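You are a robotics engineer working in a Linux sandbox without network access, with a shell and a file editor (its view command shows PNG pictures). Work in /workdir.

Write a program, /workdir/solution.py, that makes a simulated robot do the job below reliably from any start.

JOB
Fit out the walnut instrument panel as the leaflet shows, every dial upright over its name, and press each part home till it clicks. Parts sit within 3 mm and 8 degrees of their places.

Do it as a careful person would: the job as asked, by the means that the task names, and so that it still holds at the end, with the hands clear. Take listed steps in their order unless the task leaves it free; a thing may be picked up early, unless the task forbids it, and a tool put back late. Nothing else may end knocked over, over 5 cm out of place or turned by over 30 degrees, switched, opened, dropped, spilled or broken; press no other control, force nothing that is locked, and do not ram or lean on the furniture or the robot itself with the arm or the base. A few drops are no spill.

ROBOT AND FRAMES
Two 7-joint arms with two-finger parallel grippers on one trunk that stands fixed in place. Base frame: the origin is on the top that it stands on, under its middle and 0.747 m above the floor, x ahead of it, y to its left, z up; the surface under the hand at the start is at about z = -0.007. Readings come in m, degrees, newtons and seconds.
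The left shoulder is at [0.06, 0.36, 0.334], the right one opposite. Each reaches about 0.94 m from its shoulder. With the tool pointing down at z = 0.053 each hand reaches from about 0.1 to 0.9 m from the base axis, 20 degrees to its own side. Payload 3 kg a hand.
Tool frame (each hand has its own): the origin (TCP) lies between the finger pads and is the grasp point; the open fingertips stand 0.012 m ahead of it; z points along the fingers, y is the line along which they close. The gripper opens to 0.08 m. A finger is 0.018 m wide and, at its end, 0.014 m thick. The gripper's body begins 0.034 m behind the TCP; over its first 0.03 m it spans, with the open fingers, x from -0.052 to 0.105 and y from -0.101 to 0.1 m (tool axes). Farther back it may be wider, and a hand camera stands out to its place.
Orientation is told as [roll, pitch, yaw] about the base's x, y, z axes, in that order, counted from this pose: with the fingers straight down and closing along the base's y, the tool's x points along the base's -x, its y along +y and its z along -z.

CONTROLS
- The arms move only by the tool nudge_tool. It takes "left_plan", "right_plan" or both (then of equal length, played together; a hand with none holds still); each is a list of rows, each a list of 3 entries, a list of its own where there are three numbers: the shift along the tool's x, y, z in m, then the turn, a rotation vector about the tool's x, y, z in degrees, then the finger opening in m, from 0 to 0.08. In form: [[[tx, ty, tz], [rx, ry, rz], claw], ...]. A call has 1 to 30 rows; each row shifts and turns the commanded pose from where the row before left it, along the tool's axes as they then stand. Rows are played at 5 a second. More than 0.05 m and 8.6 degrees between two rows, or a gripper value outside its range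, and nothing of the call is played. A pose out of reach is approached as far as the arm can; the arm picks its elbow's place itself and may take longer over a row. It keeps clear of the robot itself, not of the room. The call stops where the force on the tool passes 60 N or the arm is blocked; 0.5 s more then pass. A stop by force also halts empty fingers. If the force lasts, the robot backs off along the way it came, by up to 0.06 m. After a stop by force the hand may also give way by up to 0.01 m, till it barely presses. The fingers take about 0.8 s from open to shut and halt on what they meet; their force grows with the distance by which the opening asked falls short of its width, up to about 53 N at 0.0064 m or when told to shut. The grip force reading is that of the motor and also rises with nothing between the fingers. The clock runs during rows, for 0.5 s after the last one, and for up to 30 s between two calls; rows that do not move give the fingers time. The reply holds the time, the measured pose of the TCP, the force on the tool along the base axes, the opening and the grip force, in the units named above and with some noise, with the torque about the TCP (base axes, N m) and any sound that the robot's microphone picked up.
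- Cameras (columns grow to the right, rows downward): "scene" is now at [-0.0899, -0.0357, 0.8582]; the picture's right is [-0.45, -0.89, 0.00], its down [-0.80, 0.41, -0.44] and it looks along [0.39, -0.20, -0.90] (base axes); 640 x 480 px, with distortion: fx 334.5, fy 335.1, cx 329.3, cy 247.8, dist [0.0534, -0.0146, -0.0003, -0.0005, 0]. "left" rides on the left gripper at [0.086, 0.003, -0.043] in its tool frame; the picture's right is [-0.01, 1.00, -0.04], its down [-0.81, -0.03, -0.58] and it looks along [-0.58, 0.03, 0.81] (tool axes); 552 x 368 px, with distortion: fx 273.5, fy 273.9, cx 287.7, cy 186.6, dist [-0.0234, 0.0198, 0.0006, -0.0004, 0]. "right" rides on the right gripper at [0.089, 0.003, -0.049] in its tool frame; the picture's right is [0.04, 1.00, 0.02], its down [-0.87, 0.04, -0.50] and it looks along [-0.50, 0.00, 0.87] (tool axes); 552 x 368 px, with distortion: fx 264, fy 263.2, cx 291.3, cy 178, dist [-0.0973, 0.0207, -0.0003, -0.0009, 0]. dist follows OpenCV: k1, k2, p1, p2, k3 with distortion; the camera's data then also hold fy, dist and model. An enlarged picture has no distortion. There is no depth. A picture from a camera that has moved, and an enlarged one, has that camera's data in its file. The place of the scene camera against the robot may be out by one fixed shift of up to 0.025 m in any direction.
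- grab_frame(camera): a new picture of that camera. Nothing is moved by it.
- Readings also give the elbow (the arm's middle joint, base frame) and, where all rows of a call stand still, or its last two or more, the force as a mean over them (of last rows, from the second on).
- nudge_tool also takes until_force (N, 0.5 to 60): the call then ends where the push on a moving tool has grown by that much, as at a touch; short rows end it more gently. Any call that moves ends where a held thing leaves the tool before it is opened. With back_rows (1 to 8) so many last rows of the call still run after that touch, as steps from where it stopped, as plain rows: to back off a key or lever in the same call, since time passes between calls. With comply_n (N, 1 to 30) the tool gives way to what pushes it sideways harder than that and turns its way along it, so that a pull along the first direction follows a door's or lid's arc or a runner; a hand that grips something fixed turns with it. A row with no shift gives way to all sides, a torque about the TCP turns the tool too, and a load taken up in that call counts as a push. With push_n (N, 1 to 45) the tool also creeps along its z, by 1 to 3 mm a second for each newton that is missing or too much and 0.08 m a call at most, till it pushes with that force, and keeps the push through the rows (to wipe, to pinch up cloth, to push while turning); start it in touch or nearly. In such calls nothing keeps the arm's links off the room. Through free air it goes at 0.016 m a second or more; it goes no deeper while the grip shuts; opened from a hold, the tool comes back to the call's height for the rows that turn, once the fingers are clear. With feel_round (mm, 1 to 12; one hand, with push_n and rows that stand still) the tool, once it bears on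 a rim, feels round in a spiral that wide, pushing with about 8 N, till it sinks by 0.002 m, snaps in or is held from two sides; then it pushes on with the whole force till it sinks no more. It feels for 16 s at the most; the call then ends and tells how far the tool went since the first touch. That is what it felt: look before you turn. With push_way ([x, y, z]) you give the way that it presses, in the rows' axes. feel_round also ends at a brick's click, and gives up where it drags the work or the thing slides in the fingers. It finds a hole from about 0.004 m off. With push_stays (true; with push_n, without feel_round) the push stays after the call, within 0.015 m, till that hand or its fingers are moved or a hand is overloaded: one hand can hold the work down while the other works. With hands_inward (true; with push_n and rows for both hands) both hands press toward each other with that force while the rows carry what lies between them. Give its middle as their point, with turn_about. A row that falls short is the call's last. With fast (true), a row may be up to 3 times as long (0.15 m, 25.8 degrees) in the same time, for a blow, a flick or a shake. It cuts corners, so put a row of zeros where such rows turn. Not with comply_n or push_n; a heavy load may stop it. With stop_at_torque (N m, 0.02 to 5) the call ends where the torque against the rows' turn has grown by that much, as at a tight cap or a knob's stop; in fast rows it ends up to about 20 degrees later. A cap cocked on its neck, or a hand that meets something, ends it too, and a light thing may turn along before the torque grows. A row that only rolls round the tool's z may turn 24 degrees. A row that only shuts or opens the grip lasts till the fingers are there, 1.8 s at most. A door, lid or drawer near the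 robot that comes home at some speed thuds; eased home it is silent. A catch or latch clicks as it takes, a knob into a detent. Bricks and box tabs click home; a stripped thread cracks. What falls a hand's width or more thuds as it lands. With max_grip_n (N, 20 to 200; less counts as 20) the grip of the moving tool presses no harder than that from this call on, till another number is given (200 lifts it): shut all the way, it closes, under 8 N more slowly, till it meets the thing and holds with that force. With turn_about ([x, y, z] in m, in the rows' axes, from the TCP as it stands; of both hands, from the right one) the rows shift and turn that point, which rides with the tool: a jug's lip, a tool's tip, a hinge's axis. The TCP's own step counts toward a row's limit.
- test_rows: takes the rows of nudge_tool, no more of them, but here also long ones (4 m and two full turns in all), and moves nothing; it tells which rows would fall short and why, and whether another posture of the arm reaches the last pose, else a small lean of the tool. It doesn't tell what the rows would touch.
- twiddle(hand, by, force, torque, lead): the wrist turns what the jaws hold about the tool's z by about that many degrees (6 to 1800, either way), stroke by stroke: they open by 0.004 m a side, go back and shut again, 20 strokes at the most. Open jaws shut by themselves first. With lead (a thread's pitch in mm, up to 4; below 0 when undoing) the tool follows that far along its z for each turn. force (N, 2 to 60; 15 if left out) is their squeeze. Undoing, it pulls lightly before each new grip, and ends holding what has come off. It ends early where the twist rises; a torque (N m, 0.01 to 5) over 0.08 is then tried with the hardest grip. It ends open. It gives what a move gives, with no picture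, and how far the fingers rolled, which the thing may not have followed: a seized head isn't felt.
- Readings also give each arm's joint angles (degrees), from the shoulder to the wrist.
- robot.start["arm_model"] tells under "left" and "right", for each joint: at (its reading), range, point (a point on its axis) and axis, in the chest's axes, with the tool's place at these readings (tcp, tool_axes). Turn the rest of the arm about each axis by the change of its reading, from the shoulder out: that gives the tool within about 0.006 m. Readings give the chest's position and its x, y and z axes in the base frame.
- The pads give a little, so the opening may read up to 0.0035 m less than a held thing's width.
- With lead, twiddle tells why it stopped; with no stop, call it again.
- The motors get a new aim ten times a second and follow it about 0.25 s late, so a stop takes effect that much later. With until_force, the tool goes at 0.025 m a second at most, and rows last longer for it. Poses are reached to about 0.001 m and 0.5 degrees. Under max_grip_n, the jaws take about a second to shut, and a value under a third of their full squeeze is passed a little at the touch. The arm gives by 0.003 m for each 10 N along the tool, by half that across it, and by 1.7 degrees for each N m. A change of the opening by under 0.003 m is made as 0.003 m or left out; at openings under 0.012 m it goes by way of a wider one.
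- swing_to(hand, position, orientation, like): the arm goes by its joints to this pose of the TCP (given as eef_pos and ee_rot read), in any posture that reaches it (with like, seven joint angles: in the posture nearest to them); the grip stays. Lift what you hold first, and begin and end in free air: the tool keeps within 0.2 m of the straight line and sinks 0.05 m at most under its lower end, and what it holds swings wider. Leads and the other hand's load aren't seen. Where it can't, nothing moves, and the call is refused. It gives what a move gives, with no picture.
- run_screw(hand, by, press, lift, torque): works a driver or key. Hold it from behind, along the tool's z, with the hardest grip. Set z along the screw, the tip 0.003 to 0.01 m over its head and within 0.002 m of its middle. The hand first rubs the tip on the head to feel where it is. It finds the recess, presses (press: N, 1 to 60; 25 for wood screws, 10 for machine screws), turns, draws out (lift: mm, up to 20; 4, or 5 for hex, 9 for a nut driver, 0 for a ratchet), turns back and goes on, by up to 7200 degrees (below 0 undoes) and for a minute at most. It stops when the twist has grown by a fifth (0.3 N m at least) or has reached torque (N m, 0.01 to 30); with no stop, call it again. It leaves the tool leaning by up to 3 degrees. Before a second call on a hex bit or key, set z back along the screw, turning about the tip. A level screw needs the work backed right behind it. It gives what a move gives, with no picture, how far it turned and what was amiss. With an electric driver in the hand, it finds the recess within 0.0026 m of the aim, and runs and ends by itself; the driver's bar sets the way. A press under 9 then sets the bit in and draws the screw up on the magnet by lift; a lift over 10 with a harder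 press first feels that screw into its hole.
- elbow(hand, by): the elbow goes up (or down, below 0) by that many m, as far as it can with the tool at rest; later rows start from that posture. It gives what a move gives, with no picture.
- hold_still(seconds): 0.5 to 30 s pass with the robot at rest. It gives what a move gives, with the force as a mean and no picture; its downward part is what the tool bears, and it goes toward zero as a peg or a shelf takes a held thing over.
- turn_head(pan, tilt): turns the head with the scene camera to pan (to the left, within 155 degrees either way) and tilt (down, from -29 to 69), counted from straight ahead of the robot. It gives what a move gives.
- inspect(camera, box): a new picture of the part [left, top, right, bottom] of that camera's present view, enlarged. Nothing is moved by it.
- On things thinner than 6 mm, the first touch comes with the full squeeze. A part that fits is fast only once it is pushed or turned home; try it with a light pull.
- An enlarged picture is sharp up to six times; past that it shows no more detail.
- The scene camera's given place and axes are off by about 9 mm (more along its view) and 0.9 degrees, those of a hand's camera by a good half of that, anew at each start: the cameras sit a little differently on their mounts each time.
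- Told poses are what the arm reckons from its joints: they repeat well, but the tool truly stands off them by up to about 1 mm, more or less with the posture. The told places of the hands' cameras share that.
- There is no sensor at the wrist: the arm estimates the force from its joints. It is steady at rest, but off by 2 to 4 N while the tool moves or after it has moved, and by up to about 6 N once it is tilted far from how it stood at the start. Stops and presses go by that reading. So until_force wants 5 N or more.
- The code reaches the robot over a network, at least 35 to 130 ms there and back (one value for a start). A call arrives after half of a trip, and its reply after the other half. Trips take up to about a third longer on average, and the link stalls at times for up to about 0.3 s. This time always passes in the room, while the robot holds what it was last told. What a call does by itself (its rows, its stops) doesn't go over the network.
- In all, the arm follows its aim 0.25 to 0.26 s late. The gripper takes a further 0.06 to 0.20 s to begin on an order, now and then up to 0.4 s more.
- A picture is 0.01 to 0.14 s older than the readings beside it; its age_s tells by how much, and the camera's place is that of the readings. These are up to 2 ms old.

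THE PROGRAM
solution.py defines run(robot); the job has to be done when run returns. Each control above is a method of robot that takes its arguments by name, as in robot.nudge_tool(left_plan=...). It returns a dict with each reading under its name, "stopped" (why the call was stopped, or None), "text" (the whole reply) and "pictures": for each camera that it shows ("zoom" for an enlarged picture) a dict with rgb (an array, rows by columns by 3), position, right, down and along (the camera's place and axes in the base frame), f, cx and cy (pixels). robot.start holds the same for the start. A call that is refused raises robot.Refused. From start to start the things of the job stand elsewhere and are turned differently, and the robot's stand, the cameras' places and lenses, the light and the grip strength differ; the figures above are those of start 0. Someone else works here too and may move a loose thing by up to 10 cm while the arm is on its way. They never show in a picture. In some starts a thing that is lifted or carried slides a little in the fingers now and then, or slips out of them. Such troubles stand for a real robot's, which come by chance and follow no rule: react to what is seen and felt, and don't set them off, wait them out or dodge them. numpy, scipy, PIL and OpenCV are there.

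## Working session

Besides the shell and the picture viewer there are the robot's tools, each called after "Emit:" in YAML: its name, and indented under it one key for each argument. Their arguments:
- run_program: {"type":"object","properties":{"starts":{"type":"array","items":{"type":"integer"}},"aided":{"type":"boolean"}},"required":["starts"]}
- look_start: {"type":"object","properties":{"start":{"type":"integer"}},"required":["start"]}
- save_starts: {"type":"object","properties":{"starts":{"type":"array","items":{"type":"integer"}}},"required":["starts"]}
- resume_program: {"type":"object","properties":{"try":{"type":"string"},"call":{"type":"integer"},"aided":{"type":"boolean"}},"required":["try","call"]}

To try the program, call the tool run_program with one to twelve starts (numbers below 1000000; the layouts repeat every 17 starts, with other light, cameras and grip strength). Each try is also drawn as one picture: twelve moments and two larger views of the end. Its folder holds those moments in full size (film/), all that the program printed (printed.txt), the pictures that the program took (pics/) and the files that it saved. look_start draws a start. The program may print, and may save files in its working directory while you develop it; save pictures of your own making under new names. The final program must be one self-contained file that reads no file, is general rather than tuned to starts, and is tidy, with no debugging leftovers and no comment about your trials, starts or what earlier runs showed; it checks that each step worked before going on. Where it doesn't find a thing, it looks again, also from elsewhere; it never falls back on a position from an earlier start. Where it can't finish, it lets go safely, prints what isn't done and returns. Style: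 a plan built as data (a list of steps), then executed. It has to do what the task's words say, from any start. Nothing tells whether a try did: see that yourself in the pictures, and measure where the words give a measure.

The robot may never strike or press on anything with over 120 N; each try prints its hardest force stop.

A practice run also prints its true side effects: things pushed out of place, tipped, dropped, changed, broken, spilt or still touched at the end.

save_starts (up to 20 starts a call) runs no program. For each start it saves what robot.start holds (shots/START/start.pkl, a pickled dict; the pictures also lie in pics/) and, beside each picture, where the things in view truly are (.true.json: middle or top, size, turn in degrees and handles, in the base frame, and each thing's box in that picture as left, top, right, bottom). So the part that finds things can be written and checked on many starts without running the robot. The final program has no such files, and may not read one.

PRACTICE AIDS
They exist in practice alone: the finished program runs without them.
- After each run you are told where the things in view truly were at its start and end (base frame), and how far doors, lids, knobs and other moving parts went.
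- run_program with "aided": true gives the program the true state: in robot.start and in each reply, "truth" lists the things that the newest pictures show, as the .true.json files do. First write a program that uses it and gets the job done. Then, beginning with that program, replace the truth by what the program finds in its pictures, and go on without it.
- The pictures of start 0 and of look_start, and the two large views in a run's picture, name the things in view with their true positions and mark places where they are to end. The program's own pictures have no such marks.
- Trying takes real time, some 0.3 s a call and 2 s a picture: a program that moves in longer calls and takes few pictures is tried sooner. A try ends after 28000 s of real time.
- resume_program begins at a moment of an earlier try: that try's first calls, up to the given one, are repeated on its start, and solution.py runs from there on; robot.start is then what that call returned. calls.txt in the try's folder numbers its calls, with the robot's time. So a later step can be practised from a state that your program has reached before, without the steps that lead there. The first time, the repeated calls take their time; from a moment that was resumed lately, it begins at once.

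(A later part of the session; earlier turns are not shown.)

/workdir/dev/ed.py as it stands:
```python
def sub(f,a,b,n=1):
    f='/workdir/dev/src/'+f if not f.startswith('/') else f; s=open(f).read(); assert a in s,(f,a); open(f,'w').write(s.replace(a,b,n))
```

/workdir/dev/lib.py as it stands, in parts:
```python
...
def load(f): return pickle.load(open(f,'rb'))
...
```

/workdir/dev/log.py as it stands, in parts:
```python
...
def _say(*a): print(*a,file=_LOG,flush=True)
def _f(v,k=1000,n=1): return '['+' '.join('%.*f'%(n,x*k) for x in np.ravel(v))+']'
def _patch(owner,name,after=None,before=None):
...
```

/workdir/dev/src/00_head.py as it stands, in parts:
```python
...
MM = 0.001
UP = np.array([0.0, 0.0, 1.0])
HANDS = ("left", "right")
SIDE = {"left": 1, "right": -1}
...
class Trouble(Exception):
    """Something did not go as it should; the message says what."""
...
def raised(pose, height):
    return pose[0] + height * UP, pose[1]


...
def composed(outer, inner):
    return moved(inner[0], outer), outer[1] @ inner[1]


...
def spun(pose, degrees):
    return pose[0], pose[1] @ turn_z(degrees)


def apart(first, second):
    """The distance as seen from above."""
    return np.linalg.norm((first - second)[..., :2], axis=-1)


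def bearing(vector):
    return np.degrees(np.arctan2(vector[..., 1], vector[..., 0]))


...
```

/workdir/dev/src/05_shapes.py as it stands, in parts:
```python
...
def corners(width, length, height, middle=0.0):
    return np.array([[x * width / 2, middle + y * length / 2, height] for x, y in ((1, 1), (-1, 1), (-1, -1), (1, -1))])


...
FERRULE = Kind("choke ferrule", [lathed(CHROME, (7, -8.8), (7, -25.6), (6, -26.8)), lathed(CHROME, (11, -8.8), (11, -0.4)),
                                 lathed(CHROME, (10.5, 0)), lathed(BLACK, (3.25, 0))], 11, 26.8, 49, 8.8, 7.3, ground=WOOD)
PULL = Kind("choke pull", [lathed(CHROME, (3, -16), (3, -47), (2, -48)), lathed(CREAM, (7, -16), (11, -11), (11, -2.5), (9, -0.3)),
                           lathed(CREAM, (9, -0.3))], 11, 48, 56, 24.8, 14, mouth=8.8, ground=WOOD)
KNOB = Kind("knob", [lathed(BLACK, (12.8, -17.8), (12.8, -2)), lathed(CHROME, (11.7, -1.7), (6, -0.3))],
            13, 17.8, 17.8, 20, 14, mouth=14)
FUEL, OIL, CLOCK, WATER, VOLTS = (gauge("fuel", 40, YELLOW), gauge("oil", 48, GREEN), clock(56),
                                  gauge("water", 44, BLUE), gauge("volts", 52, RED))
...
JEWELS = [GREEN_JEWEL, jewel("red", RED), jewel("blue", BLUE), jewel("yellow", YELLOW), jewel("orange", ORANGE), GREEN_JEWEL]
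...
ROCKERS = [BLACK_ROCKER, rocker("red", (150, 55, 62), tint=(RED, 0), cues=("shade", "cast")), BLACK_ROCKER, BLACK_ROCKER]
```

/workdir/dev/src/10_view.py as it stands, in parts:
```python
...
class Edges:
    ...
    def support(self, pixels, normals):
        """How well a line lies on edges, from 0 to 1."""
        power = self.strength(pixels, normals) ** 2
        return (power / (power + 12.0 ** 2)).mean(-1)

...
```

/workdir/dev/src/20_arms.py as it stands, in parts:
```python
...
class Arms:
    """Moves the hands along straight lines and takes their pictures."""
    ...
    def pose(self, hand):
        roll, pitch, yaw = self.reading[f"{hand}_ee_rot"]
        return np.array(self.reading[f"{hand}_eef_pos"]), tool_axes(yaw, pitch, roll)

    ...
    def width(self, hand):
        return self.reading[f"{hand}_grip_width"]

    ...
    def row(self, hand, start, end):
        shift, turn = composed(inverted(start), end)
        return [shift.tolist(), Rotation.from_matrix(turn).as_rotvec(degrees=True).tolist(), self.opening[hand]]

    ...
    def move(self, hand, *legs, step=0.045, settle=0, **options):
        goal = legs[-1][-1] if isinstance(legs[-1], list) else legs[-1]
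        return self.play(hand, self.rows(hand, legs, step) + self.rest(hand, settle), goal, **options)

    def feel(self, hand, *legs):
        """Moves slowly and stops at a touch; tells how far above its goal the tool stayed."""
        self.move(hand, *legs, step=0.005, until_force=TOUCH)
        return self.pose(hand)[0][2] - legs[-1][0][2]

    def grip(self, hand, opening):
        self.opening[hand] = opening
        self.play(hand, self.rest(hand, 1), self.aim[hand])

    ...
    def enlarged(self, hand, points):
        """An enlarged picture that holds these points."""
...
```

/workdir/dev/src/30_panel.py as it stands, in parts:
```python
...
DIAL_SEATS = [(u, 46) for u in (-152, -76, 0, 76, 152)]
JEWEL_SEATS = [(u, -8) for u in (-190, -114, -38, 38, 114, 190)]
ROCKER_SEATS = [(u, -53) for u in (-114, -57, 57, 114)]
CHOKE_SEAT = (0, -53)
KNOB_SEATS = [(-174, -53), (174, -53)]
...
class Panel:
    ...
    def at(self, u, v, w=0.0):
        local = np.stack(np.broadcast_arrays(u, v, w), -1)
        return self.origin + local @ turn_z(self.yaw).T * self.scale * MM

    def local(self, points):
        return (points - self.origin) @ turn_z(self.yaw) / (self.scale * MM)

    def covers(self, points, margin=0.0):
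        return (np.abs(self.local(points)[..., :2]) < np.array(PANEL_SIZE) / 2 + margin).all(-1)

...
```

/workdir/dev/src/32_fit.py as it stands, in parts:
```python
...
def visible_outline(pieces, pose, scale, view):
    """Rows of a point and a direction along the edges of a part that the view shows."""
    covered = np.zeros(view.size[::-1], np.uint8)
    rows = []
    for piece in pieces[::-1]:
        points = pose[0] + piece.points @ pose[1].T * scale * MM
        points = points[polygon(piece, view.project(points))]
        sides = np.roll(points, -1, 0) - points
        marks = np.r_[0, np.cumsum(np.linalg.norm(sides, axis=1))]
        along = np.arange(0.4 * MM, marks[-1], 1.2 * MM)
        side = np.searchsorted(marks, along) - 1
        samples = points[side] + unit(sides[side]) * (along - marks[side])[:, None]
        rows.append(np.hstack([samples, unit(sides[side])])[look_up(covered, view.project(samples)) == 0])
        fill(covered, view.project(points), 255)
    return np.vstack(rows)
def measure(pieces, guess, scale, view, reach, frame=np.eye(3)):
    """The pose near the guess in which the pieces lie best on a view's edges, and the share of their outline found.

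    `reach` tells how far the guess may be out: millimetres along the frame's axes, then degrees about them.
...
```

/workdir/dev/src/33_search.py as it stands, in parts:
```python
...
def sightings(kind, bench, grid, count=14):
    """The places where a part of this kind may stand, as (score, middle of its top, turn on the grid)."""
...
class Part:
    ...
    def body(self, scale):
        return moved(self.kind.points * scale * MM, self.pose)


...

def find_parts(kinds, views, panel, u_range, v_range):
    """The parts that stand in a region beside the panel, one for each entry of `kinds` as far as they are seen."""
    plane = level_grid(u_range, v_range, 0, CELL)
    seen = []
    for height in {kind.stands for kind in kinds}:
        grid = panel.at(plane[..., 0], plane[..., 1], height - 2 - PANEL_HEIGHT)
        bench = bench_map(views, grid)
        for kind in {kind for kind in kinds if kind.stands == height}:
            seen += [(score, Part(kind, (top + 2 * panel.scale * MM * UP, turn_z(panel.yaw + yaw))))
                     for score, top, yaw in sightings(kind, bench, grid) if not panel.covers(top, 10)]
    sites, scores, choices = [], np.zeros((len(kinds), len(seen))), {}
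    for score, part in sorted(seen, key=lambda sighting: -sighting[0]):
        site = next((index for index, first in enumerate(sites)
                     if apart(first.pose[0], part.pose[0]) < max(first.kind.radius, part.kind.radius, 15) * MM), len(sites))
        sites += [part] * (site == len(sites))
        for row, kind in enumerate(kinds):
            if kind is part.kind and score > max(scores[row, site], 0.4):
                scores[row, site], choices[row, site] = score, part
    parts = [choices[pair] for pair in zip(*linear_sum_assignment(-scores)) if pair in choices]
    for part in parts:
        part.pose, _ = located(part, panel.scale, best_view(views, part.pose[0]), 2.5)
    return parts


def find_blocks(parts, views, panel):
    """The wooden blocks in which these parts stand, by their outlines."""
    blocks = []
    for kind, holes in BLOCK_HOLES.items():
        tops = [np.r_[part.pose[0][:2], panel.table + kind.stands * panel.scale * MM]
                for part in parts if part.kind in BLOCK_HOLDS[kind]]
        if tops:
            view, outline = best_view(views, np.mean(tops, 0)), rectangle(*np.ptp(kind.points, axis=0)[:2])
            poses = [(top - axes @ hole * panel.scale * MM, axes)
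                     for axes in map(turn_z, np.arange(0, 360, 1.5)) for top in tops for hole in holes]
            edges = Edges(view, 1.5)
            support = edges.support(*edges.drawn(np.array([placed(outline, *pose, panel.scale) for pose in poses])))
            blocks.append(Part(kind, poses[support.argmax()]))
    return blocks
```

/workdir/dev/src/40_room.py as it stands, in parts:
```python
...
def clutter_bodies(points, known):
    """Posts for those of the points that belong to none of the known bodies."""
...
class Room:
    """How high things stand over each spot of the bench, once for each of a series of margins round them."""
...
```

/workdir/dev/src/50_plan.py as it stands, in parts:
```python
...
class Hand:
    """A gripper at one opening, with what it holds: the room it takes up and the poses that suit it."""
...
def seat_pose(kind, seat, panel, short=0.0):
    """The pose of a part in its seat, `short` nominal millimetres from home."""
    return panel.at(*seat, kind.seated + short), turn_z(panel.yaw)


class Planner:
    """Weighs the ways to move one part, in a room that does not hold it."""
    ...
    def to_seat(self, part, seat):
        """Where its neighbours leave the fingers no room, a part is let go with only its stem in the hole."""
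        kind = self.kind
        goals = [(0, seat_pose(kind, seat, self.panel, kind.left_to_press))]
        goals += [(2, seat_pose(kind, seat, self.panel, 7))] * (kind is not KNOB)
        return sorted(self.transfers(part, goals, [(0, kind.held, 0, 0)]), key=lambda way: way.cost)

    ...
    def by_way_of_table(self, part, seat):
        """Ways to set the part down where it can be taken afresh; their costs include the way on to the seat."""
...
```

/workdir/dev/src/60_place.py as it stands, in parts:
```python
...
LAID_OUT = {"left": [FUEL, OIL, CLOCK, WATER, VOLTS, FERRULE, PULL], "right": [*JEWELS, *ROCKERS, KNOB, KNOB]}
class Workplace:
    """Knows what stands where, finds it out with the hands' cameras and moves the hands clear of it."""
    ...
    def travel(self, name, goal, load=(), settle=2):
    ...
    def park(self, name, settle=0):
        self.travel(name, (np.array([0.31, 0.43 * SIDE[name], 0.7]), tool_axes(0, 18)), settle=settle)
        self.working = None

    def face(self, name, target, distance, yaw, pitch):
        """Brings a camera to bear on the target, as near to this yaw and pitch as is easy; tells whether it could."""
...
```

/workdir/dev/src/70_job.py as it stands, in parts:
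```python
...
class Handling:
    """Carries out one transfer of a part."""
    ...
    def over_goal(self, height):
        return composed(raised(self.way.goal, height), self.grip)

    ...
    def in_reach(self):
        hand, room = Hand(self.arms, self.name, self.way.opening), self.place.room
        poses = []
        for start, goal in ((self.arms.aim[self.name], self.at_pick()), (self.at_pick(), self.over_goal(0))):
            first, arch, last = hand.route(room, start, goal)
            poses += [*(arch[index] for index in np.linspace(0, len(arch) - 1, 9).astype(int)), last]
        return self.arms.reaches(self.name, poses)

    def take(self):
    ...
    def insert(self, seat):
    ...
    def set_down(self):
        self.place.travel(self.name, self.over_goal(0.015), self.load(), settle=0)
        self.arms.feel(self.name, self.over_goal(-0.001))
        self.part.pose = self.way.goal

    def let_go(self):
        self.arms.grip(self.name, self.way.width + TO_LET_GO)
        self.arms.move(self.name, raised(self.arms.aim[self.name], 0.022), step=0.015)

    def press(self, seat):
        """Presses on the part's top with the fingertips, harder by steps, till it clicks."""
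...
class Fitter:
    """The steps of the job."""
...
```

```bash
cd /workdir && cat dev/src/60_place.py dev/src/70_job.py dev/src/90_run.py dev/log.py dev/build.sh dev/ed.py
```

```text
# ---------------------------------------------------------------- the workplace

SCAN = [(360, -70, 42), (260, -70, 42), (260, -10, 34), (360, -10, 34),      # u and v of the camera, the hand's pitch
        (360, 70, 18), (260, 70, 18), (260, 150, 10), (360, 150, 10)]
LAID_OUT = {"left": [FUEL, OIL, CLOCK, WATER, VOLTS, FERRULE, PULL], "right": [*JEWELS, *ROCKERS, KNOB, KNOB]}


class Workplace:
    """Knows what stands where, finds it out with the hands' cameras and moves the hands clear of it."""

    def __init__(self, arms):
        self.arms = arms
        self.panel = None
        self.fixtures = shoulder_bodies(arms.limb.values())
        self.loose, self.fitted = [], {}
        self.room = Room(TALLEST + 0.03, self.fixtures)
        self.working = None

    def room_without(self, part=None):
        parts = [other for other in (*self.loose, *self.fitted.values()) if other is not part]
        return Room(self.panel.table, self.fixtures + [other.body(self.panel.scale) for other in parts])

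    def travel(self, name, goal, load=(), settle=2):
        arms = self.arms
        if self.working not in (None, name):
            self.park(self.working)
        self.working = name
        hand = Hand(arms, name, max(arms.opening[name], arms.width(name)), load)
        if not arms.move(name, *hand.route(self.room, arms.aim[name], goal), settle=settle):
            if arms.reading["stopped"] or np.linalg.norm(arms.pose(name)[0] - goal[0]) > 3 * MM:
                raise Trouble(f"the {name} hand did not get through: {arms.reading['stopped'] or 'out of reach'}")
        arms.raise_elbow(name)

    def park(self, name, settle=0):
        self.travel(name, (np.array([0.31, 0.43 * SIDE[name], 0.7]), tool_axes(0, 18)), settle=settle)
        self.working = None

    def face(self, name, target, distance, yaw, pitch):
        """Brings a camera to bear on the target, as near to this yaw and pitch as is easy; tells whether it could."""
        arms = self.arms
        hand, options = Hand(arms, name, OPEN), []
        for turn, tilt in itertools.product(range(-180, 180, 15), (-10, 0, 10, 20)):
            wanted = arms.sighting(name, target, distance, tool_axes(yaw + turn, pitch + tilt))
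            pose = hand.limb.drawn_in(wanted, 0.66)
            shortfall = np.linalg.norm(pose[0] - wanted[0])
            options.append((abs(turn) / 30 + abs(tilt) / 10 + shortfall / 0.05 + 2 * hand.strain(self.room, pose), pose))
        cost, pose = min(options, key=lambda option: option[0])
        if np.isinf(cost):
            return False
        arms.opening[name] = OPEN
        try:
            self.travel(name, pose)
        except Trouble:
            return False
        return True

    def overlook(self):
        """Finds the panel roughly, from the places where the hands wait."""
        spots = []
        for name in sorted(HANDS, key=lambda name: SIDE[name] * self.arms.pose(name)[0][1]):
            self.park(name, settle=2)
            spots.append(spot_panel(self.arms.picture(name)))
        _, self.panel = max(spots, key=lambda spot: spot[0])

    def scan_side(self, name):
        """Plain and enlarged pictures of the bench on this hand's side of the panel."""
        panel, side = self.panel, -SIDE[name]
        for u, v, pitch in SCAN:
            if self.face(name, panel.at(side * u, v) * [1, 1, 0] + 0.54 * UP, 0, panel.yaw + 90, pitch):
                region = corners(350, 300, -40, 1.5 * v + 10) + [side * 325, 0, 0]
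                yield self.arms.picture(name), self.arms.enlarged(name, panel.at(*region.T))

    def sight_panel(self, name, stations):
        """Pictures of the panel's holes from stations given as (turn from the arm's direction, pitch, distance)."""
        panel, shoulder = self.panel, self.arms.limb[name].shoulder
        u = min((-100, 0, 100), key=lambda u: abs(apart(panel.at(u, 0), shoulder) - 0.45))
        target = panel.at(u, -15)
        for turn, pitch, distance in stations:
            if self.face(name, target, distance, bearing(target - shoulder) - SIDE[name] * turn, pitch):
                yield self.arms.enlarged(name, panel.at(*(corners(120 + 310 * distance, 400 * distance + 30, 0, -15) + [u, 0, 0]).T))
                if distance < 0.3:
                    yield self.arms.picture(name)

    def calibrate(self, views, doubts):
        for doubt in doubts:
            self.panel, counts = adjust(self.panel, self.arms.mount, views, doubt)
        return min(counts.values())

    def survey(self):
        """Measures the panel and the cameras' mounts, and finds the parts and whatever else stands about."""
        self.overlook()
        wide, near, holes = [], [], []
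        for name in HANDS:
            for plain, enlarged in self.scan_side(name):
                wide.append(plain)
                near.append(enlarged)
            holes += self.sight_panel(name, [(-60, 22, 0.44), (-10, 10, 0.42), (50, 22, 0.44)])
        self.calibrate(holes, (0.02, 0.012))
        self.calibrate(holes + near + wide, (0.006, 0.002))
        points = standing_points(wide, self.panel.table)
        self.furnish(points, wide)
        local = self.panel.local(points)
        for name in HANDS[::-1]:
            holes += self.sight_panel(name, [(70, 8, 0.17), (0, 35, 0.19), (-60, 8, 0.17)])
        if self.calibrate(holes + near + wide, (0.004, 0.0015)) < 25:
            raise Trouble("too few of the panel's holes were seen")
        for name, kinds in LAID_OUT.items():
            views = [view for view in near if view.hand == name]
            parts = find_parts(kinds, views, self.panel, sorted((-130 * SIDE[name], -540 * SIDE[name])), (-250, 420))
            self.loose += parts + find_blocks(parts, views, self.panel)
        self.furnish(self.panel.at(*local.T), wide)

    def furnish(self, points, views):
        panel = self.panel
        self.fixtures = shoulder_bodies(self.arms.limb.values()) + panel_bodies(panel) + leaflet_bodies(points, views, panel)
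        self.fixtures += clutter_bodies(points, self.fixtures + [part.body(panel.scale) for part in self.loose])
        self.room = self.room_without()


# ---------------------------------------------------------------- handling the parts

FIRM = 48.0     # the hardest press, in newtons


def round_about(points, margin):
    """The corners of a box round the points."""
    return np.array(list(itertools.product(*zip(points.min(0) - margin, points.max(0) + margin))))


class Handling:
    """Carries out one transfer of a part."""

    def __init__(self, place, way):
        self.place, self.arms, self.panel, self.way = place, place.arms, place.panel, way
        self.name, self.part, self.kind = way.hand, way.part, way.part.kind
        self.scale = place.panel.scale * MM
        self.grip = way.grip
        self.clicked = False

    @property
    def tool(self):
        return self.arms.pose(self.name)

    @property
    def held_pose(self):
        return composed(self.tool, inverted(self.grip))

    def at_pick(self):
        return composed(spun(self.part.pose, self.way.spin), self.way.grip)

    def over_pick(self):
        tips = self.part.pose[0][2] - self.kind.held * self.scale
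        return raised(self.at_pick(), max(0.04, self.panel.table + 0.07 - tips))

    def over_goal(self, height):
        return composed(raised(self.way.goal, height), self.grip)

    def load(self):
        return [moved(self.kind.points * self.scale, inverted(self.grip))]

    def in_reach(self):
        hand, room = Hand(self.arms, self.name, self.way.opening), self.place.room
        poses = []
        for start, goal in ((self.arms.aim[self.name], self.at_pick()), (self.at_pick(), self.over_goal(0))):
            first, arch, last = hand.route(room, start, goal)
            poses += [*(arch[index] for index in np.linspace(0, len(arch) - 1, 9).astype(int)), last]
        return self.arms.reaches(self.name, poses)

    def take(self):
        arms, name, part = self.arms, self.name, self.part
        arms.opening[name] = self.way.opening
        self.place.travel(name, self.over_pick())
        head = moved(np.vstack([piece.points for piece in self.kind.head]) * self.scale, part.pose)
        pose, share = located(part, self.panel.scale, arms.enlarged(name, round_about(head, 0.006)), 4)
        if share < 0.3:
            raise Trouble(f"the {self.kind.name} is not where it was")
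        part.pose = pose
        if arms.feel(name, self.at_pick()) > 2.5 * MM:
            raise Trouble(f"the fingers met something on their way to the {self.kind.name}")
        arms.grip(name, 0.0)
        if abs(arms.width(name) + 1.4 * MM - self.way.width) > 2.5 * MM:
            raise Trouble(f"the fingers did not close on the {self.kind.name}")
        planned = inverted(self.way.grip)
        x, _, z = moved(pose[0], inverted(self.tool))
        self.grip = inverted((np.array([x, planned[0][1], z]), planned[1]))

    def check_hold(self, seat):
        """Looks at how the part sits in the fingers."""
        kind, expected = self.kind, self.held_pose
        points = np.vstack([moved(kind.points * self.scale, expected), self.panel.at(*(arc(kind.radius, kind.mouth) + [*seat, 0]).T)])
        view = self.arms.enlarged(self.name, round_about(points, 0.003))
        pose, share = measure(kind.pieces, expected, self.panel.scale, view, (3, 0.6, 6, 0.5, 8, 0), self.tool[1])
        if kind.symmetry == 360:
            pose, _ = dial_turned(kind, pose, self.panel.scale, view)

    def insert(self, seat):
        arms, name, kind = self.arms, self.name, self.kind
        depth = self.panel.at(*seat, kind.mouth + kind.length)[2] - self.way.goal[0][2]
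        self.place.travel(name, self.over_goal(depth + 0.018), self.load())
        self.check_hold(seat)
        for height in (0.008, 0.003):
            arms.move(name, self.over_goal(depth + height), step=0.01)
            arms.aim[name] = self.tool
        left = arms.feel(name, self.over_goal(depth + 0.001), self.over_goal(0))
        self.clicked = arms.heard("snap")
        if left > depth - 0.005:
            raise Trouble(f"the {kind.name} does not go into its seat")

    def set_down(self):
        self.place.travel(self.name, self.over_goal(0.015), self.load(), settle=0)
        self.arms.feel(self.name, self.over_goal(-0.001))
        self.part.pose = self.way.goal

    def let_go(self):
        self.arms.grip(self.name, self.way.width + TO_LET_GO)
        self.arms.move(self.name, raised(self.arms.aim[self.name], 0.022), step=0.015)

    def press(self, seat):
        """Presses on the part's top with the fingertips, harder by steps, till it clicks."""
        arms, name, kind = self.arms, self.name, self.kind
        axes = composed(self.way.goal, self.way.grip)[1]
        home = self.panel.at(*seat, kind.seated) - lowest_edge(axes), axes
        arms.grip(name, 38 * self.scale if kind.symmetry == 360 else 0.0)
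        arms.move(name, raised(home, 0.008), step=0.01)
        idle = arms.force(name)[2]
        arms.feel(name, raised(home, -0.004))
        self.clicked |= arms.heard("snap")
        give = 0.15 * MM * (UP + axes[2, 2] * axes[:, 2])       # how the arm yields to each newton
        pushed = 0.0
        while not self.clicked and arms.force(name)[2] - idle < FIRM - 2 and pushed < 80:
            more = min(FIRM - (arms.force(name)[2] - idle), 15)
            pushed += more
            arms.move(name, (arms.aim[name][0] - more * give, arms.aim[name][1]), step=0.004)
            self.clicked |= arms.heard("snap")
        proud = self.tool[0][2] - home[0][2]
        arms.move(name, (arms.aim[name][0] + (pushed + TOUCH) * give + 0.012 * UP, axes), step=0.015)
        if not self.clicked or proud > 2.5 * MM:
            raise Trouble(f"the {kind.name} has not clicked home")


class Fitter:
    """The steps of the job."""

    def __init__(self, robot):
        self.arms = Arms(robot)
        self.place = Workplace(self.arms)

    def survey(self):
        self.place.survey()

    def choose(self, kind, seat, may_stop):
        """The easiest transfer that the arm can really make, and whether it ends in the seat."""
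        place = self.place
        planners = {part: Planner(self.arms, place.room_without(part), place.panel, kind)
                    for part in place.loose if part.kind is kind}
        ways = [(way.cost, way, True) for part, planner in planners.items() for way in planner.to_seat(part, seat)]
        if may_stop and kind.stands == kind.length and min([way[0] for way in ways], default=np.inf) > 5:
            ways += [(way.cost + 2, way, False) for part, planner in planners.items() for way in planner.by_way_of_table(part, seat)]
        for _, way, direct in sorted(ways, key=lambda way: way[0] + 0.5 * (way[1].hand != place.working))[:25]:
            handling = Handling(place, way)
            if handling.in_reach():
                return handling, direct
        raise Trouble(f"no hand can bring the {kind.name} to its seat")

    def fit(self, kind, seat):
        place = self.place
        for attempt in range(2):
            handling, direct = self.choose(kind, seat, attempt == 0)
            handling.take()
            place.room = place.room_without(handling.part)
            if direct:
                handling.insert(seat)
                place.loose.remove(handling.part)
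                place.fitted[kind, seat] = Part(kind, seat_pose(kind, seat, place.panel))
            else:
                handling.set_down()
            handling.let_go()
            place.room = place.room_without()
            if direct:
                return handling.press(seat)

    def withdraw(self):
        if self.place.working:
            self.place.park(self.place.working)


# ---------------------------------------------------------------- the plan

@dataclass
class Step:
    title: str
    action: callable
    arguments: tuple = ()


LEAFLET = [([FUEL, OIL, CLOCK, WATER, VOLTS], DIAL_SEATS), (JEWELS, JEWEL_SEATS), (ROCKERS, ROCKER_SEATS),
           ([FERRULE], [CHOKE_SEAT]), ([PULL], [CHOKE_SEAT]), ([KNOB, KNOB], KNOB_SEATS)]


def build_plan():
    fits = [Step(f"fit the {kind.name}", Fitter.fit, (kind, seat)) for kinds, seats in LEAFLET for kind, seat in zip(kinds, seats)]
    return [Step("survey the bench", Fitter.survey), *fits, Step("take the hands away", Fitter.withdraw)]


def run(robot):
    fitter = Fitter(robot)
    for step in build_plan():
        try:
            step.action(fitter, *step.arguments)
        except Trouble as trouble:
            print(f"Not done: {step.title}: {trouble}.")
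            if "clicked" not in str(trouble):
                return


# ======== dev logger
import pickle, time as _time
_LOG=open('log.txt','w'); _M=open('measures.pkl','wb'); _CTX={}
def _say(*a): print(*a,file=_LOG,flush=True)
def _f(v,k=1000,n=1): return '['+' '.join('%.*f'%(n,x*k) for x in np.ravel(v))+']'
def _patch(owner,name,after=None,before=None):
    old=getattr(owner,name) if owner else globals()[name]
    def new(*a,**k):
        if before: before(*a,**k)
        r=old(*a,**k)
        if after: after(r,*a,**k)
        return r
    if owner: setattr(owner,name,new)
    else: globals()[name]=new
def _played(r,A,h,rows,goal=None,**o):
    R=A.reading; p=A.pose(h); extra={k:v for k,v in R.items() if not k.startswith(('left_','right_','chest','head','pictures','text','time','stopped','truth'))}
    _say('   %.1f %s n%d'%(R['time'],h[0],len(rows)),_f(p[0]),_f(tool_angles(p[1]),1,0),'e'+_f(p[0]-goal[0]) if goal else '','F'+_f(A.force(h),1,0),'w%.1f/%.0f'%(A.width(h)*1000,R[h+'_grip_force']),o or '',(R['stopped'] or '')[:110],extra or '')
_patch(Arms,'play',_played)
_patch(Arms,'reaches',lambda r,A,h,p: r or _say('   test_rows: no',h))
def _elbow(A,h):
    post=A.limb[h].posture(A.aim[h])
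    if post is not None and np.linalg.norm(post[0]-A.reading[h+'_elbow'])>0.08: _say('   elbow off %.2f'%np.linalg.norm(post[0]-A.reading[h+'_elbow']),A.joints(h))
_patch(Arms,'raise_elbow',before=_elbow)
def _measured(r,pieces,guess,scale,view,reach,frame=np.eye(3)):
    if 'kind' not in _CTX: return
    _say('   measure',_CTX['stage'],_f((r[0][0]-guess[0])@frame),_f(Rotation.from_matrix(r[0][1]@guess[1].T).as_rotvec(degrees=True)@frame,1),'share %.2f'%r[1])
    pickle.dump(dict(_CTX,guess=guess,scale=scale,view=view.__dict__,reach=reach,frame=frame,result=r),_M); _M.flush()
_patch(None,'measure',_measured)
_patch(None,'dial_turned',lambda r,kind,pose,*a: 'kind' in _CTX and _say('   dial turn %.1f agreement %.2f'%(bearing((pose[1].T@r[0][1])[:,0]),r[1])))
for _n,_v in list(vars(Handling).items()):
    if callable(_v) and _n not in ('__init__','at_pick','over_pick','over_goal','load','in_reach'):
        def _b(H,*a,_n=_n,**k): _CTX.update(stage=_n,kind=H.kind.name,panel=H.panel.__dict__,goal=H.way.goal); _say('  '+_n)
        _patch(Handling,_n,before=_b)
def _chosen(r,F,kind,seat,*a):
    w=r[0].way; _CTX['seat']=seat; _say('==',kind.name,seat,w.hand,'direct' if r[1] else 'RELAY','cost %.1f'%w.cost,'grip',_f(tool_angles(w.grip[1]),1,0),'spin',w.spin,'from',_f(w.part.pose[0],1000,0),'width %.1f'%(w.width*1000))
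_patch(Fitter,'choose',_chosen)
_patch(None,'adjust',lambda r,p,m,v,d: _say('adjust',d,r[1],_f(r[0].origin),'%.2f %.4f'%(r[0].yaw,r[0].scale),[_f(m[h]) for h in HANDS]))
_SV={}
_patch(Workplace,'calibrate',lambda r,W,views,d: _SV.update(views=views))
def _furnished(r,W,points,views):
    pickle.dump(dict(start=dict(W.arms.robot.start),panel=W.panel.__dict__,mounts=W.arms.mount,points=points,fixtures=W.fixtures,loose=[(p.kind.name,p.pose) for p in W.loose],views=[v.__dict__ for v in _SV['views']]),open('survey.pkl','wb'))
    _say('furnished',len(points),len(W.loose))
_patch(Workplace,'furnish',_furnished)
_old_init=Trouble.__init__
def _trouble(self,*a): _old_init(self,*a); _say('!! TROUBLE',*a)
Trouble.__init__=_trouble
#!/bin/bash
cd /workdir; cat dev/src/*.py "$@" > solution.py; python3 -m py_compile solution.py && rm -rf __pycache__
def sub(f,a,b,n=1):
    f='/workdir/dev/src/'+f if not f.startswith('/') else f; s=open(f).read(); assert a in s,(f,a); open(f,'w').write(s.replace(a,b,n))
```

```bash
cd /workdir && cat dev/lib.py && python3 - <<'E'
import json
d=json.load(open('shots/2/pics/000_left.true.json')) if __import__('os').path.exists('shots/2/pics/000_left.true.json') else None
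print(str(d)[:900])
E
ls shots/2 shots/2/pics; ls runs/022_start2; du -sh runs; df -h . | tail -1
```

```text
import glob,pickle,json,os,time,sys
for _f in sorted(glob.glob('/workdir/dev/src/*.py')): exec(compile(open(_f).read(),_f,'exec'))
np.set_printoptions(precision=4,suppress=True,linewidth=170)
def load(f): return pickle.load(open(f,'rb'))
def put(name,im): cv2.imwrite(f'/workdir/v/{name}.png',np.clip(im,0,255).astype(np.uint8)[...,::-1] if im.ndim==3 else np.clip(im,0,255).astype(np.uint8))
def tile(ims,cols):
    H=max(i.shape[0] for i in ims); W=max(i.shape[1] for i in ims)
    M=np.zeros((H*-(-len(ims)//cols),W*cols,3),np.uint8)
    for k,i in enumerate(ims): M[k//cols*H:k//cols*H+i.shape[0],k%cols*W:k%cols*W+i.shape[1]]=np.clip(i if i.ndim==3 else i[...,None],0,255)
    return M
def mk(d):
    v=View.__new__(View); v.__dict__.update(d); return v
def last(): return sorted(glob.glob('/workdir/runs/*'))[-1]
def truth(L):
    T={}
    for f in glob.glob('/workdir/shots/*/pics/*.true.json'):
        if int(f.split('/')[3])%17==L%17:
            for t in json.load(open(f))['things']:
                if not any(k[0]==t['name'] and np.linalg.norm(np.array(k[1])-t['centre'])<0.004 for k in T): T[(t['name'],tuple(t['centre']))]=t
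    return list(T.values())
def survey(L):
    d=load(glob.glob(f'/workdir/runs/01[123]_start{L}/survey.pkl')[0])
    for k in ('top','cal'): d[k]=[mk(v) for v in d[k]]
    for k in ('wide','near'): d[k]={h:[mk(v) for v in vs] for h,vs in d[k].items()}
    c=f'/workdir/v/cal{L}.pkl'
    if not os.path.exists(c):
        panel=Panel(**d['panel']); mounts={h:np.zeros(6) for h in HANDS}; log=[]
        high=d['cal'][0:3]+d['cal'][9:12]
        for doubt in (0.02,0.006,0.002):
            panel,n=adjust(panel,mounts,high+(sum(d['near'].values(),[]) if doubt<0.01 else []),doubt); log.append(list(n.values()))
        m0={h:m.copy() for h,m in mounts.items()}; p0=panel
        for doubt in (0.004,0.0015):
            panel,n=adjust(panel,mounts,d['cal']+sum(d['near'].values(),[]),doubt); log.append(list(n.values()))
        print(L,log,'d',((panel.origin-p0.origin)*1000).round(1),[((mounts[h]-m0[h])[:3]*1000).round(1).tolist() for h in HANDS])
        pickle.dump((panel.__dict__,mounts),open(c,'wb'))
    p,d['mounts']=load(c); d['panel']=Panel(**p)
    for v in d['top']+d['cal']+sum(d['wide'].values(),[])+sum(d['near'].values(),[]): v.correct(d['mounts'][v.hand])
    return d
def ortho(views,grid):
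    acc=0;w=0
    for v in views:
        k=v.shows(grid)*np.exp(-np.sum((grid-v.position)[...,:2]**2,-1)/0.005)+1e-30*0
        acc=acc+v.colours(grid)*k[...,None]; w=w+k
    return acc/np.maximum(w,1e-200)[...,None]
def sub(f,a,b,n=1):
    f='/workdir/dev/src/'+f; s=open(f).read(); assert a in s,(f,a); open(f,'w').write(s.replace(a,b,n))
def draw(v,pieces,pose,s,size=360,pad=25,k=2,gain=1.3,other=None):
    im=cv2.resize(np.clip(v.rgb*gain,0,255).astype(np.uint8),None,fx=k,fy=k,interpolation=cv2.INTER_CUBIC)
    for ps,col in ([(other,(0,255,255))] if other else [])+[(pose,(255,0,255))]:
        q=(v.project(visible_outline(pieces,ps,s,v)[:,:3])+.5)*k-.5
        for p in q: cv2.circle(im,tuple(np.round(p*16).astype(int)),20,col,-1,cv2.LINE_AA,4)
    a=np.maximum(q.min(0)-pad,0).astype(int); b=(q.max(0)+pad).astype(int)
    im=im[a[1]:b[1],a[0]:b[0]][::-1,::-1]
    f=size/max(im.shape[:2]); return cv2.resize(im,None,fx=f,fy=f,interpolation=cv2.INTER_AREA)
{'time_s': 0.0, 'things': [{'name': 'cream choke pull', 'centre': [0.537, 0.379, 0.027], 'size': [0.021, 0.021, 0.045], 'yaw': 19.0, 'tilt': 0, 'foot_top_z': [0.005, 0.049], 'box': [309, 157, 325, 173]}, {'name': 'fuel gauge', 'centre': [0.318, 0.433, 0.016], 'size': [0.054, 0.054, 0.037], 'yaw': -60.0, 'tilt': 0, 'foot_top_z': [-0.003, 0.035], 'box': [357, -9, 398, 1]}, {'name': 'oil gauge', 'centre': [0.204, 0.362, 0.02], 'size': [0.054, 0.054, 0.045], 'yaw': -64.0, 'tilt': 0, 'foot_top_z': [-0.003, 0.042]}, {'name': 'dash clock', 'centre': [0.216, 0.291, 0.023], 'size': [0.054, 0.054, 0.052], 'yaw': -72.0, 'tilt': 0, 'foot_top_z': [-0.003, 0.049]}, {'name': 'water gauge', 'centre': [0.463, 0.321, 0.018], 'size': [0.054, 0.054, 0.041], 'yaw': -100.0, 'tilt': 0, 'foot_top_z': [-0.003, 0.038], 'box': [254, 87, 297, 132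]}, {'name': 'volt gauge', 'centre': [0.34, 0.331, 0.021], 'size': [0.
shots/2:
pics
start.pkl

shots/2/pics:
000_left.json
000_left.png
000_left.true.json
000_right.json
000_right.png
000_right.true.json
000_scene.json
000_scene.png
000_scene.true.json
calls.txt
film
film.png
log.txt
measures.pkl
pics
printed.txt
solution.py
survey.pkl
1.1G	runs
/dev/vda        252G  2.7G   79G   4% /
```

```bash
cd /workdir && python3 - <<'E'
exec(open('dev/ed.py').read())
sub('33_search.py','''def find_parts(kinds, views, panel, u_range, v_range):
    """The parts that stand in a region beside the panel, one for each entry of `kinds` as far as they are seen."""''',
'''def find_parts(kinds, views, panel, u_range, v_range, known):
    """Parts that stand in a region and are not yet known, one for each entry of `kinds` as far as they are seen."""''')
sub('33_search.py','''in sightings(kind, bench, grid) if not panel.covers(top, 10)]''',
'''in sightings(kind, bench, grid) if not panel.covers(top, 10)
                     and all(apart(top, part.pose[0]) > part.kind.radius * MM for part in known)]''')
sub('33_search.py','''    blocks = []
    for kind, holes''','''    blocks = {}
    for kind, holes''')
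sub('33_search.py','''            blocks.append(Part(kind, poses[support.argmax()]))''','''            if support.max() > 0.4:
                blocks[kind] = Part(kind, poses[support.argmax()])''')
sub('32_fit.py','''    return np.vstack(rows)
def measure''','''    return np.vstack(rows)


def measure''')
s=open('dev/src/32_fit.py').read().rstrip('\n')+'\n\n\n'; open('dev/src/32_fit.py','w').write(s)

sub('60_place.py','''self.loose, self.fitted = [], {}''','''self.loose, self.blocks, self.fitted = [], {}, {}''')
sub('60_place.py','''    def room_without(self, part=None):
        parts = [other for other in (*self.loose, *self.fitted.values()) if other is not part]
        return Room(self.panel.table, self.fixtures + [other.body(self.panel.scale) for other in parts])
''','''    def bodies(self, but=None):
        parts = (*self.loose, *self.blocks.values(), *self.fitted.values())
        return self.fixtures + [part.body(self.panel.scale) for part in parts if part is not but]

    def room_without(self, part=None):
        return Room(self.panel.table, self.bodies(part))

    def make_way_for(self, name):
        if self.working not in (None, name):
            self.park(self.working)
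''')
sub('60_place.py','''        if self.working not in (None, name):
            self.park(self.working)
        self.working = name''','''        self.make_way_for(name)
        self.working = name''')
sub('60_place.py','''            views = [view for view in near if view.hand == name]
            parts = find_parts(kinds, views, self.panel, sorted((-130 * SIDE[name], -540 * SIDE[name])), (-250, 420))
            self.loose += parts + find_blocks(parts, views, self.panel)
''','''            self.take_stock(kinds, [view for view in near if view.hand == name],
                            sorted((-130 * SIDE[name], -540 * SIDE[name])), (-250, 420))
''')
sub('60_place.py','''clutter_bodies(points, self.fixtures + [part.body(panel.scale) for part in self.loose])
        self.room = self.room_without()
''','''clutter_bodies(points, self.bodies())
        self.room = self.room_without()

    def take_stock(self, kinds, views, u_range, v_range):
        if views:
            parts = find_parts(kinds, views, self.panel, u_range, v_range, self.loose)
            self.loose += parts
            self.blocks.update(find_blocks(parts, views, self.panel))

    def missing(self):
        kinds = [kind for kinds in LAID_OUT.values() for kind in kinds]
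        for part in (*self.loose, *self.fitted.values()):
            kinds.remove(part.kind)
        return kinds

    def look_round(self, spot):
        """Finds afresh the parts that stood round a spot, and any missing ones that stand there now."""
        arms, panel = self.arms, self.panel
        name = min(HANDS, key=lambda name: abs(apart(spot, arms.limb[name].shoulder) - 0.35))
        u, v, _ = panel.local(spot)
        views = [arms.enlarged(name, panel.at(*(corners(300, 300, -40) + [u + du, v + dv, 0]).T))
                 for du, dv, _ in corners(110, 110, 0)
                 if self.face(name, panel.at(u + du, v + dv) * [1, 1, 0] + 0.54 * UP, 0, panel.yaw + 90, 22)]
        self.loose = [part for part in self.loose if apart(part.pose[0], spot) > 0.12]
        self.take_stock(self.missing(), views, (u - 220, u + 220), (v - 220, v + 220))
        self.room = self.room_without()
''')

s=open('dev/src/70_job.py').read()
i=s.index('class Fitter:')
s=s[:i]+'''class Fitter:
    """The steps of the job."""

    def __init__(self, robot):
        self.arms = Arms(robot)
        self.place = Workplace(self.arms)

    def survey(self):
        self.place.survey()

    def choose(self, kind, seat, may_stop, limit):
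        """The easiest transfer that the arm can really make, and whether it ends in the seat."""
        place = self.place
        planners = {part: Planner(self.arms, place.room_without(part), place.panel, kind)
                    for part in place.loose if part.kind is kind}
        ways = [(way.cost, way, True) for part, planner in planners.items() for way in planner.to_seat(part, seat)]
        if may_stop and kind.stands == kind.length and min([way[0] for way in ways], default=np.inf) > 5:
            ways += [(way.cost + 2, way, False) for part, planner in planners.items() for way in planner.by_way_of_table(part, seat)]
        for cost, way, direct in sorted(ways, key=lambda way: way[0] + 0.5 * (way[1].hand != place.working))[:25]:
            handling = Handling(place, way)
            if cost < limit and handling.in_reach():
                return handling, direct
        raise Trouble(f"no hand can bring the {kind.name} to its seat")

    def fit(self, kind, seat, limit):
        place, stops = self.place, 0
        for attempt in range(4):
            handling, direct = self.choose(kind, seat, stops < 2, limit if attempt == 0 else np.inf)
            try:
                handling.take()
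            except Trouble:
                handling.back_off()
                place.look_round(handling.part.pose[0])
                continue
            place.room = place.room_without(handling.part)
            try:
                if direct:
                    handling.insert(seat)
                    place.loose.remove(handling.part)
                    place.fitted[kind, seat] = Part(kind, seat_pose(kind, seat, place.panel))
                else:
                    handling.set_down(handling.way.goal)
                    stops += 1
            except Trouble:
                direct = False
                if handling.holds():
                    handling.put_back()
            handling.let_go()
            place.room = place.room_without()
            if direct:
                try:
                    return handling.press(seat)
                except Trouble as trouble:
                    return print(trouble)
        raise Trouble(f"the {kind.name} could not be brought into its seat")

    def withdraw(self):
        self.place.make_way_for(None)


'''
open('dev/src/70_job.py','w').write(s)
sub('70_job.py','''        hand, room = Hand(self.arms, self.name, self.way.opening), self.place.room
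''','''        self.place.make_way_for(self.name)
        hand, room = Hand(self.arms, self.name, self.way.opening), self.place.room
''')
sub('70_job.py','''    def set_down(self):
        self.place.travel(self.name, self.over_goal(0.015), self.load(), settle=0)
        self.arms.feel(self.name, self.over_goal(-0.001))
        self.part.pose = self.way.goal
''','''    def set_down(self, pose):
        clear = 0.015 + 0.03 * (self.kind.stands != self.kind.length)
        self.place.travel(self.name, composed(raised(pose, clear), self.grip), self.load(), settle=0)
        self.arms.feel(self.name, composed(raised(pose, -0.001), self.grip))
        self.part.pose = pose

    def put_back(self):
        self.arms.move(self.name, raised(self.arms.aim[self.name], 0.03), step=0.01)
        self.set_down(spun(self.part.pose, self.way.spin))

    def holds(self):
        return abs(self.arms.width(self.name) + 1.4 * MM - self.way.width) < 2.5 * MM

    def back_off(self):
        self.arms.grip(self.name, self.way.opening)
        self.arms.move(self.name, raised(self.arms.aim[self.name], 0.04), step=0.015)
''')
sub('70_job.py','''        if abs(arms.width(name) + 1.4 * MM - self.way.width) > 2.5 * MM:
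            raise Trouble(f"the fingers did not''','''        if not self.holds():
            raise Trouble(f"the fingers did not''')
open('dev/src/90_run.py','w').write('''# ---------------------------------------------------------------- the plan

LEAFLET = [([FUEL, OIL, CLOCK, WATER, VOLTS], DIAL_SEATS), (JEWELS, JEWEL_SEATS), (ROCKERS, ROCKER_SEATS),
           ([FERRULE], [CHOKE_SEAT]), ([PULL], [CHOKE_SEAT]), ([KNOB, KNOB], KNOB_SEATS)]


def run(robot):
    fitter = Fitter(robot)
    fitter.survey()
    for kinds, seats in LEAFLET:
        left = list(zip(kinds, seats))
        for limit in (6, np.inf):
            for kind, seat in list(left):
                try:
                    fitter.fit(kind, seat, limit)
                    left.remove((kind, seat))
                except Trouble as trouble:
                    if limit > 6: print(f"Not done: {kind.name} {seat}: {trouble}.")
    fitter.withdraw()
''')
# logger: truth + reasons
sub('/workdir/dev/log.py','''_patch(Arms,'reaches',lambda r,A,h,p: r or _say('   test_rows: no',h))''','''def _unreached(r,A,h,poses):
    if not r:
        t=A.robot.test_rows(**{h+'_plan':[A.row(h,*q) for q in zip([A.aim[h],*poses],poses)]})
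        _say('   test_rows: no',h,[str(v)[:260] for k,v in t.items() if 'short' in k])
_patch(Arms,'reaches',_unreached)
class _Spy:
    def __init__(s,r): s._r=r
    def __getattr__(s,n):
        a=getattr(s._r,n)
        if n not in('inspect',): return a
        def f(**k):
            R=a(**k); _CTX['truth']=R.get('truth'); return R
        return f
_old_arms=Arms.__init__
Arms.__init__=lambda A,r: _old_arms(A,_Spy(r))
def _truly(pose):
    T=_CTX.get('truth')
    if isinstance(T,dict): T=T.get('things') or sum([v.get('things',[]) if isinstance(v,dict) else v for v in T.values() if isinstance(v,(list,dict))],[])
    T=[t for t in T or [] if isinstance(t,dict) and 'foot_top_z' in t and max(t['size'])<0.07]
    if not T: return ''
    t=min(T,key=lambda t:np.linalg.norm(np.r_[t['centre'][:2],t['foot_top_z'][1]]-pose[0]))
    return 'TRUE %s d%s yaw %s/%.0f tilt %s'%(t['name'],_f(np.r_[t['centre'][:2],t['foot_top_z'][1]]-pose[0],1000,0),t.get('yaw'),bearing(pose[1][:,0]),t.get('tilt'))''')
sub('/workdir/dev/log.py',"""'share %.2f'%r[1])""","""'share %.2f'%r[1],_truly(r[0]))""")
sub('/workdir/dev/log.py',"""('left_','right_','chest'""","""('left_','right_','left joints','right joints','chest'""")
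sub('/workdir/dev/log.py',"""'load','in_reach')""","""'load','in_reach','holds')""")
sub('/workdir/dev/log.py',"""(R['stopped'] or '')[:110]""","""(R['stopped'] or '').replace('the force on the tool changed by as much as was asked; the commanded pose now li','TOUCH'+' '*100)[:110].strip()""")
open('dev/log.py','a').write('''_patch(Workplace,'look_round',lambda r,W,s: _say('   looked round',_f(s,1000,0),[(p.kind.name,_f(p.pose[0],1000,0)) for p in W.loose if apart(p.pose[0],s)<0.15],'missing',[k.name for k in W.missing()]),lambda W,s:_CTX.pop('kind',0))
''')
E
dev/build.sh dev/log.py
```

```text
(no output)
```

Emit:
run_program:
  starts: [2]
  aided: true

```text
start 2: the program ran to its end; ended at 935 s after 551 calls; force stops 0; side effects: none; picture: runs/023_start2/film.png
truly, at the start (base frame, m): cream choke pull middle [0.537, 0.379, 0.027], turned 19.0 degrees; fuel gauge middle [0.318, 0.433, 0.016], turned -60.0 degrees; oil gauge middle [0.204, 0.362, 0.02], turned -64.0 degrees; dash clock middle [0.216, 0.291, 0.023], turned -72.0 degrees; water gauge middle [0.463, 0.321, 0.018], turned -100.0 degrees; volt gauge middle [0.34, 0.331, 0.021], turned -87.0 degrees; green warning jewel middle [0.325, -0.323, 0.021], turned -152.0 degrees; red warning jewel middle [0.362, -0.327, 0.021], turned 54.0 degrees; blue warning jewel middle [0.367, -0.285, 0.021], turned 19.0 degrees; yellow warning jewel middle [0.33, -0.281, 0.021], turned -29.0 degrees; orange warning jewel middle [0.358, -0.368, 0.021], turned -35.0 degrees; green warning jewel middle [0.321, -0.364, 0.021], turned -143.0 degrees; black dash rocker middle [0.431, -0.242, 0.013], turned -91.0 degrees; red dash rocker middle [0.431, -0.293, 0.013], turned -107.0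 degrees; black dash rocker middle [0.422, -0.362, 0.013], turned -61.0 degrees; black dash rocker middle [0.522, -0.253, 0.013], turned -118.0 degrees
truly, at the end (base frame, m): cream choke pull middle [0.255, 0.012, 0.064], turned 20.0 degrees; fuel gauge middle [0.341, 0.158, 0.053], turned -87.0 degrees; oil gauge middle [0.344, 0.087, 0.05], turned -87.0 degrees; dash clock middle [0.347, 0.016, 0.046], turned -87.0 degrees; water gauge middle [0.35, -0.054, 0.051], turned -86.0 degrees; volt gauge middle [0.436, 0.139, 0.021], turned -150.0 degrees; green warning jewel middle [0.305, -0.163, 0.06], turned -153.0 degrees; red warning jewel middle [0.292, 0.12, 0.06], turned 23.0 degrees; blue warning jewel middle [0.295, 0.049, 0.06], turned 49.0 degrees; yellow warning jewel middle [0.299, -0.021, 0.06], turned -124.0 degrees; orange warning jewel middle [0.302, -0.092, 0.06], turned -4.0 degrees; green warning jewel middle [0.289, 0.191, 0.06], turned -157.0 degrees; black dash rocker middle [0.257, -0.041, 0.059], turned -87.0 degrees; red dash rocker middle [0.253, 0.065, 0.059], turned -87.0 degrees; black dash rocker middle [0.25, 0.118, 0.059], turned -87.0 degrees; black dash rocker middle [0.26, -0.094, 0.059], turned -87.0 degrees
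Not done: volts gauge (152, 46): no hand can bring the volts gauge to its seat.
the choke pull has not clicked home
```

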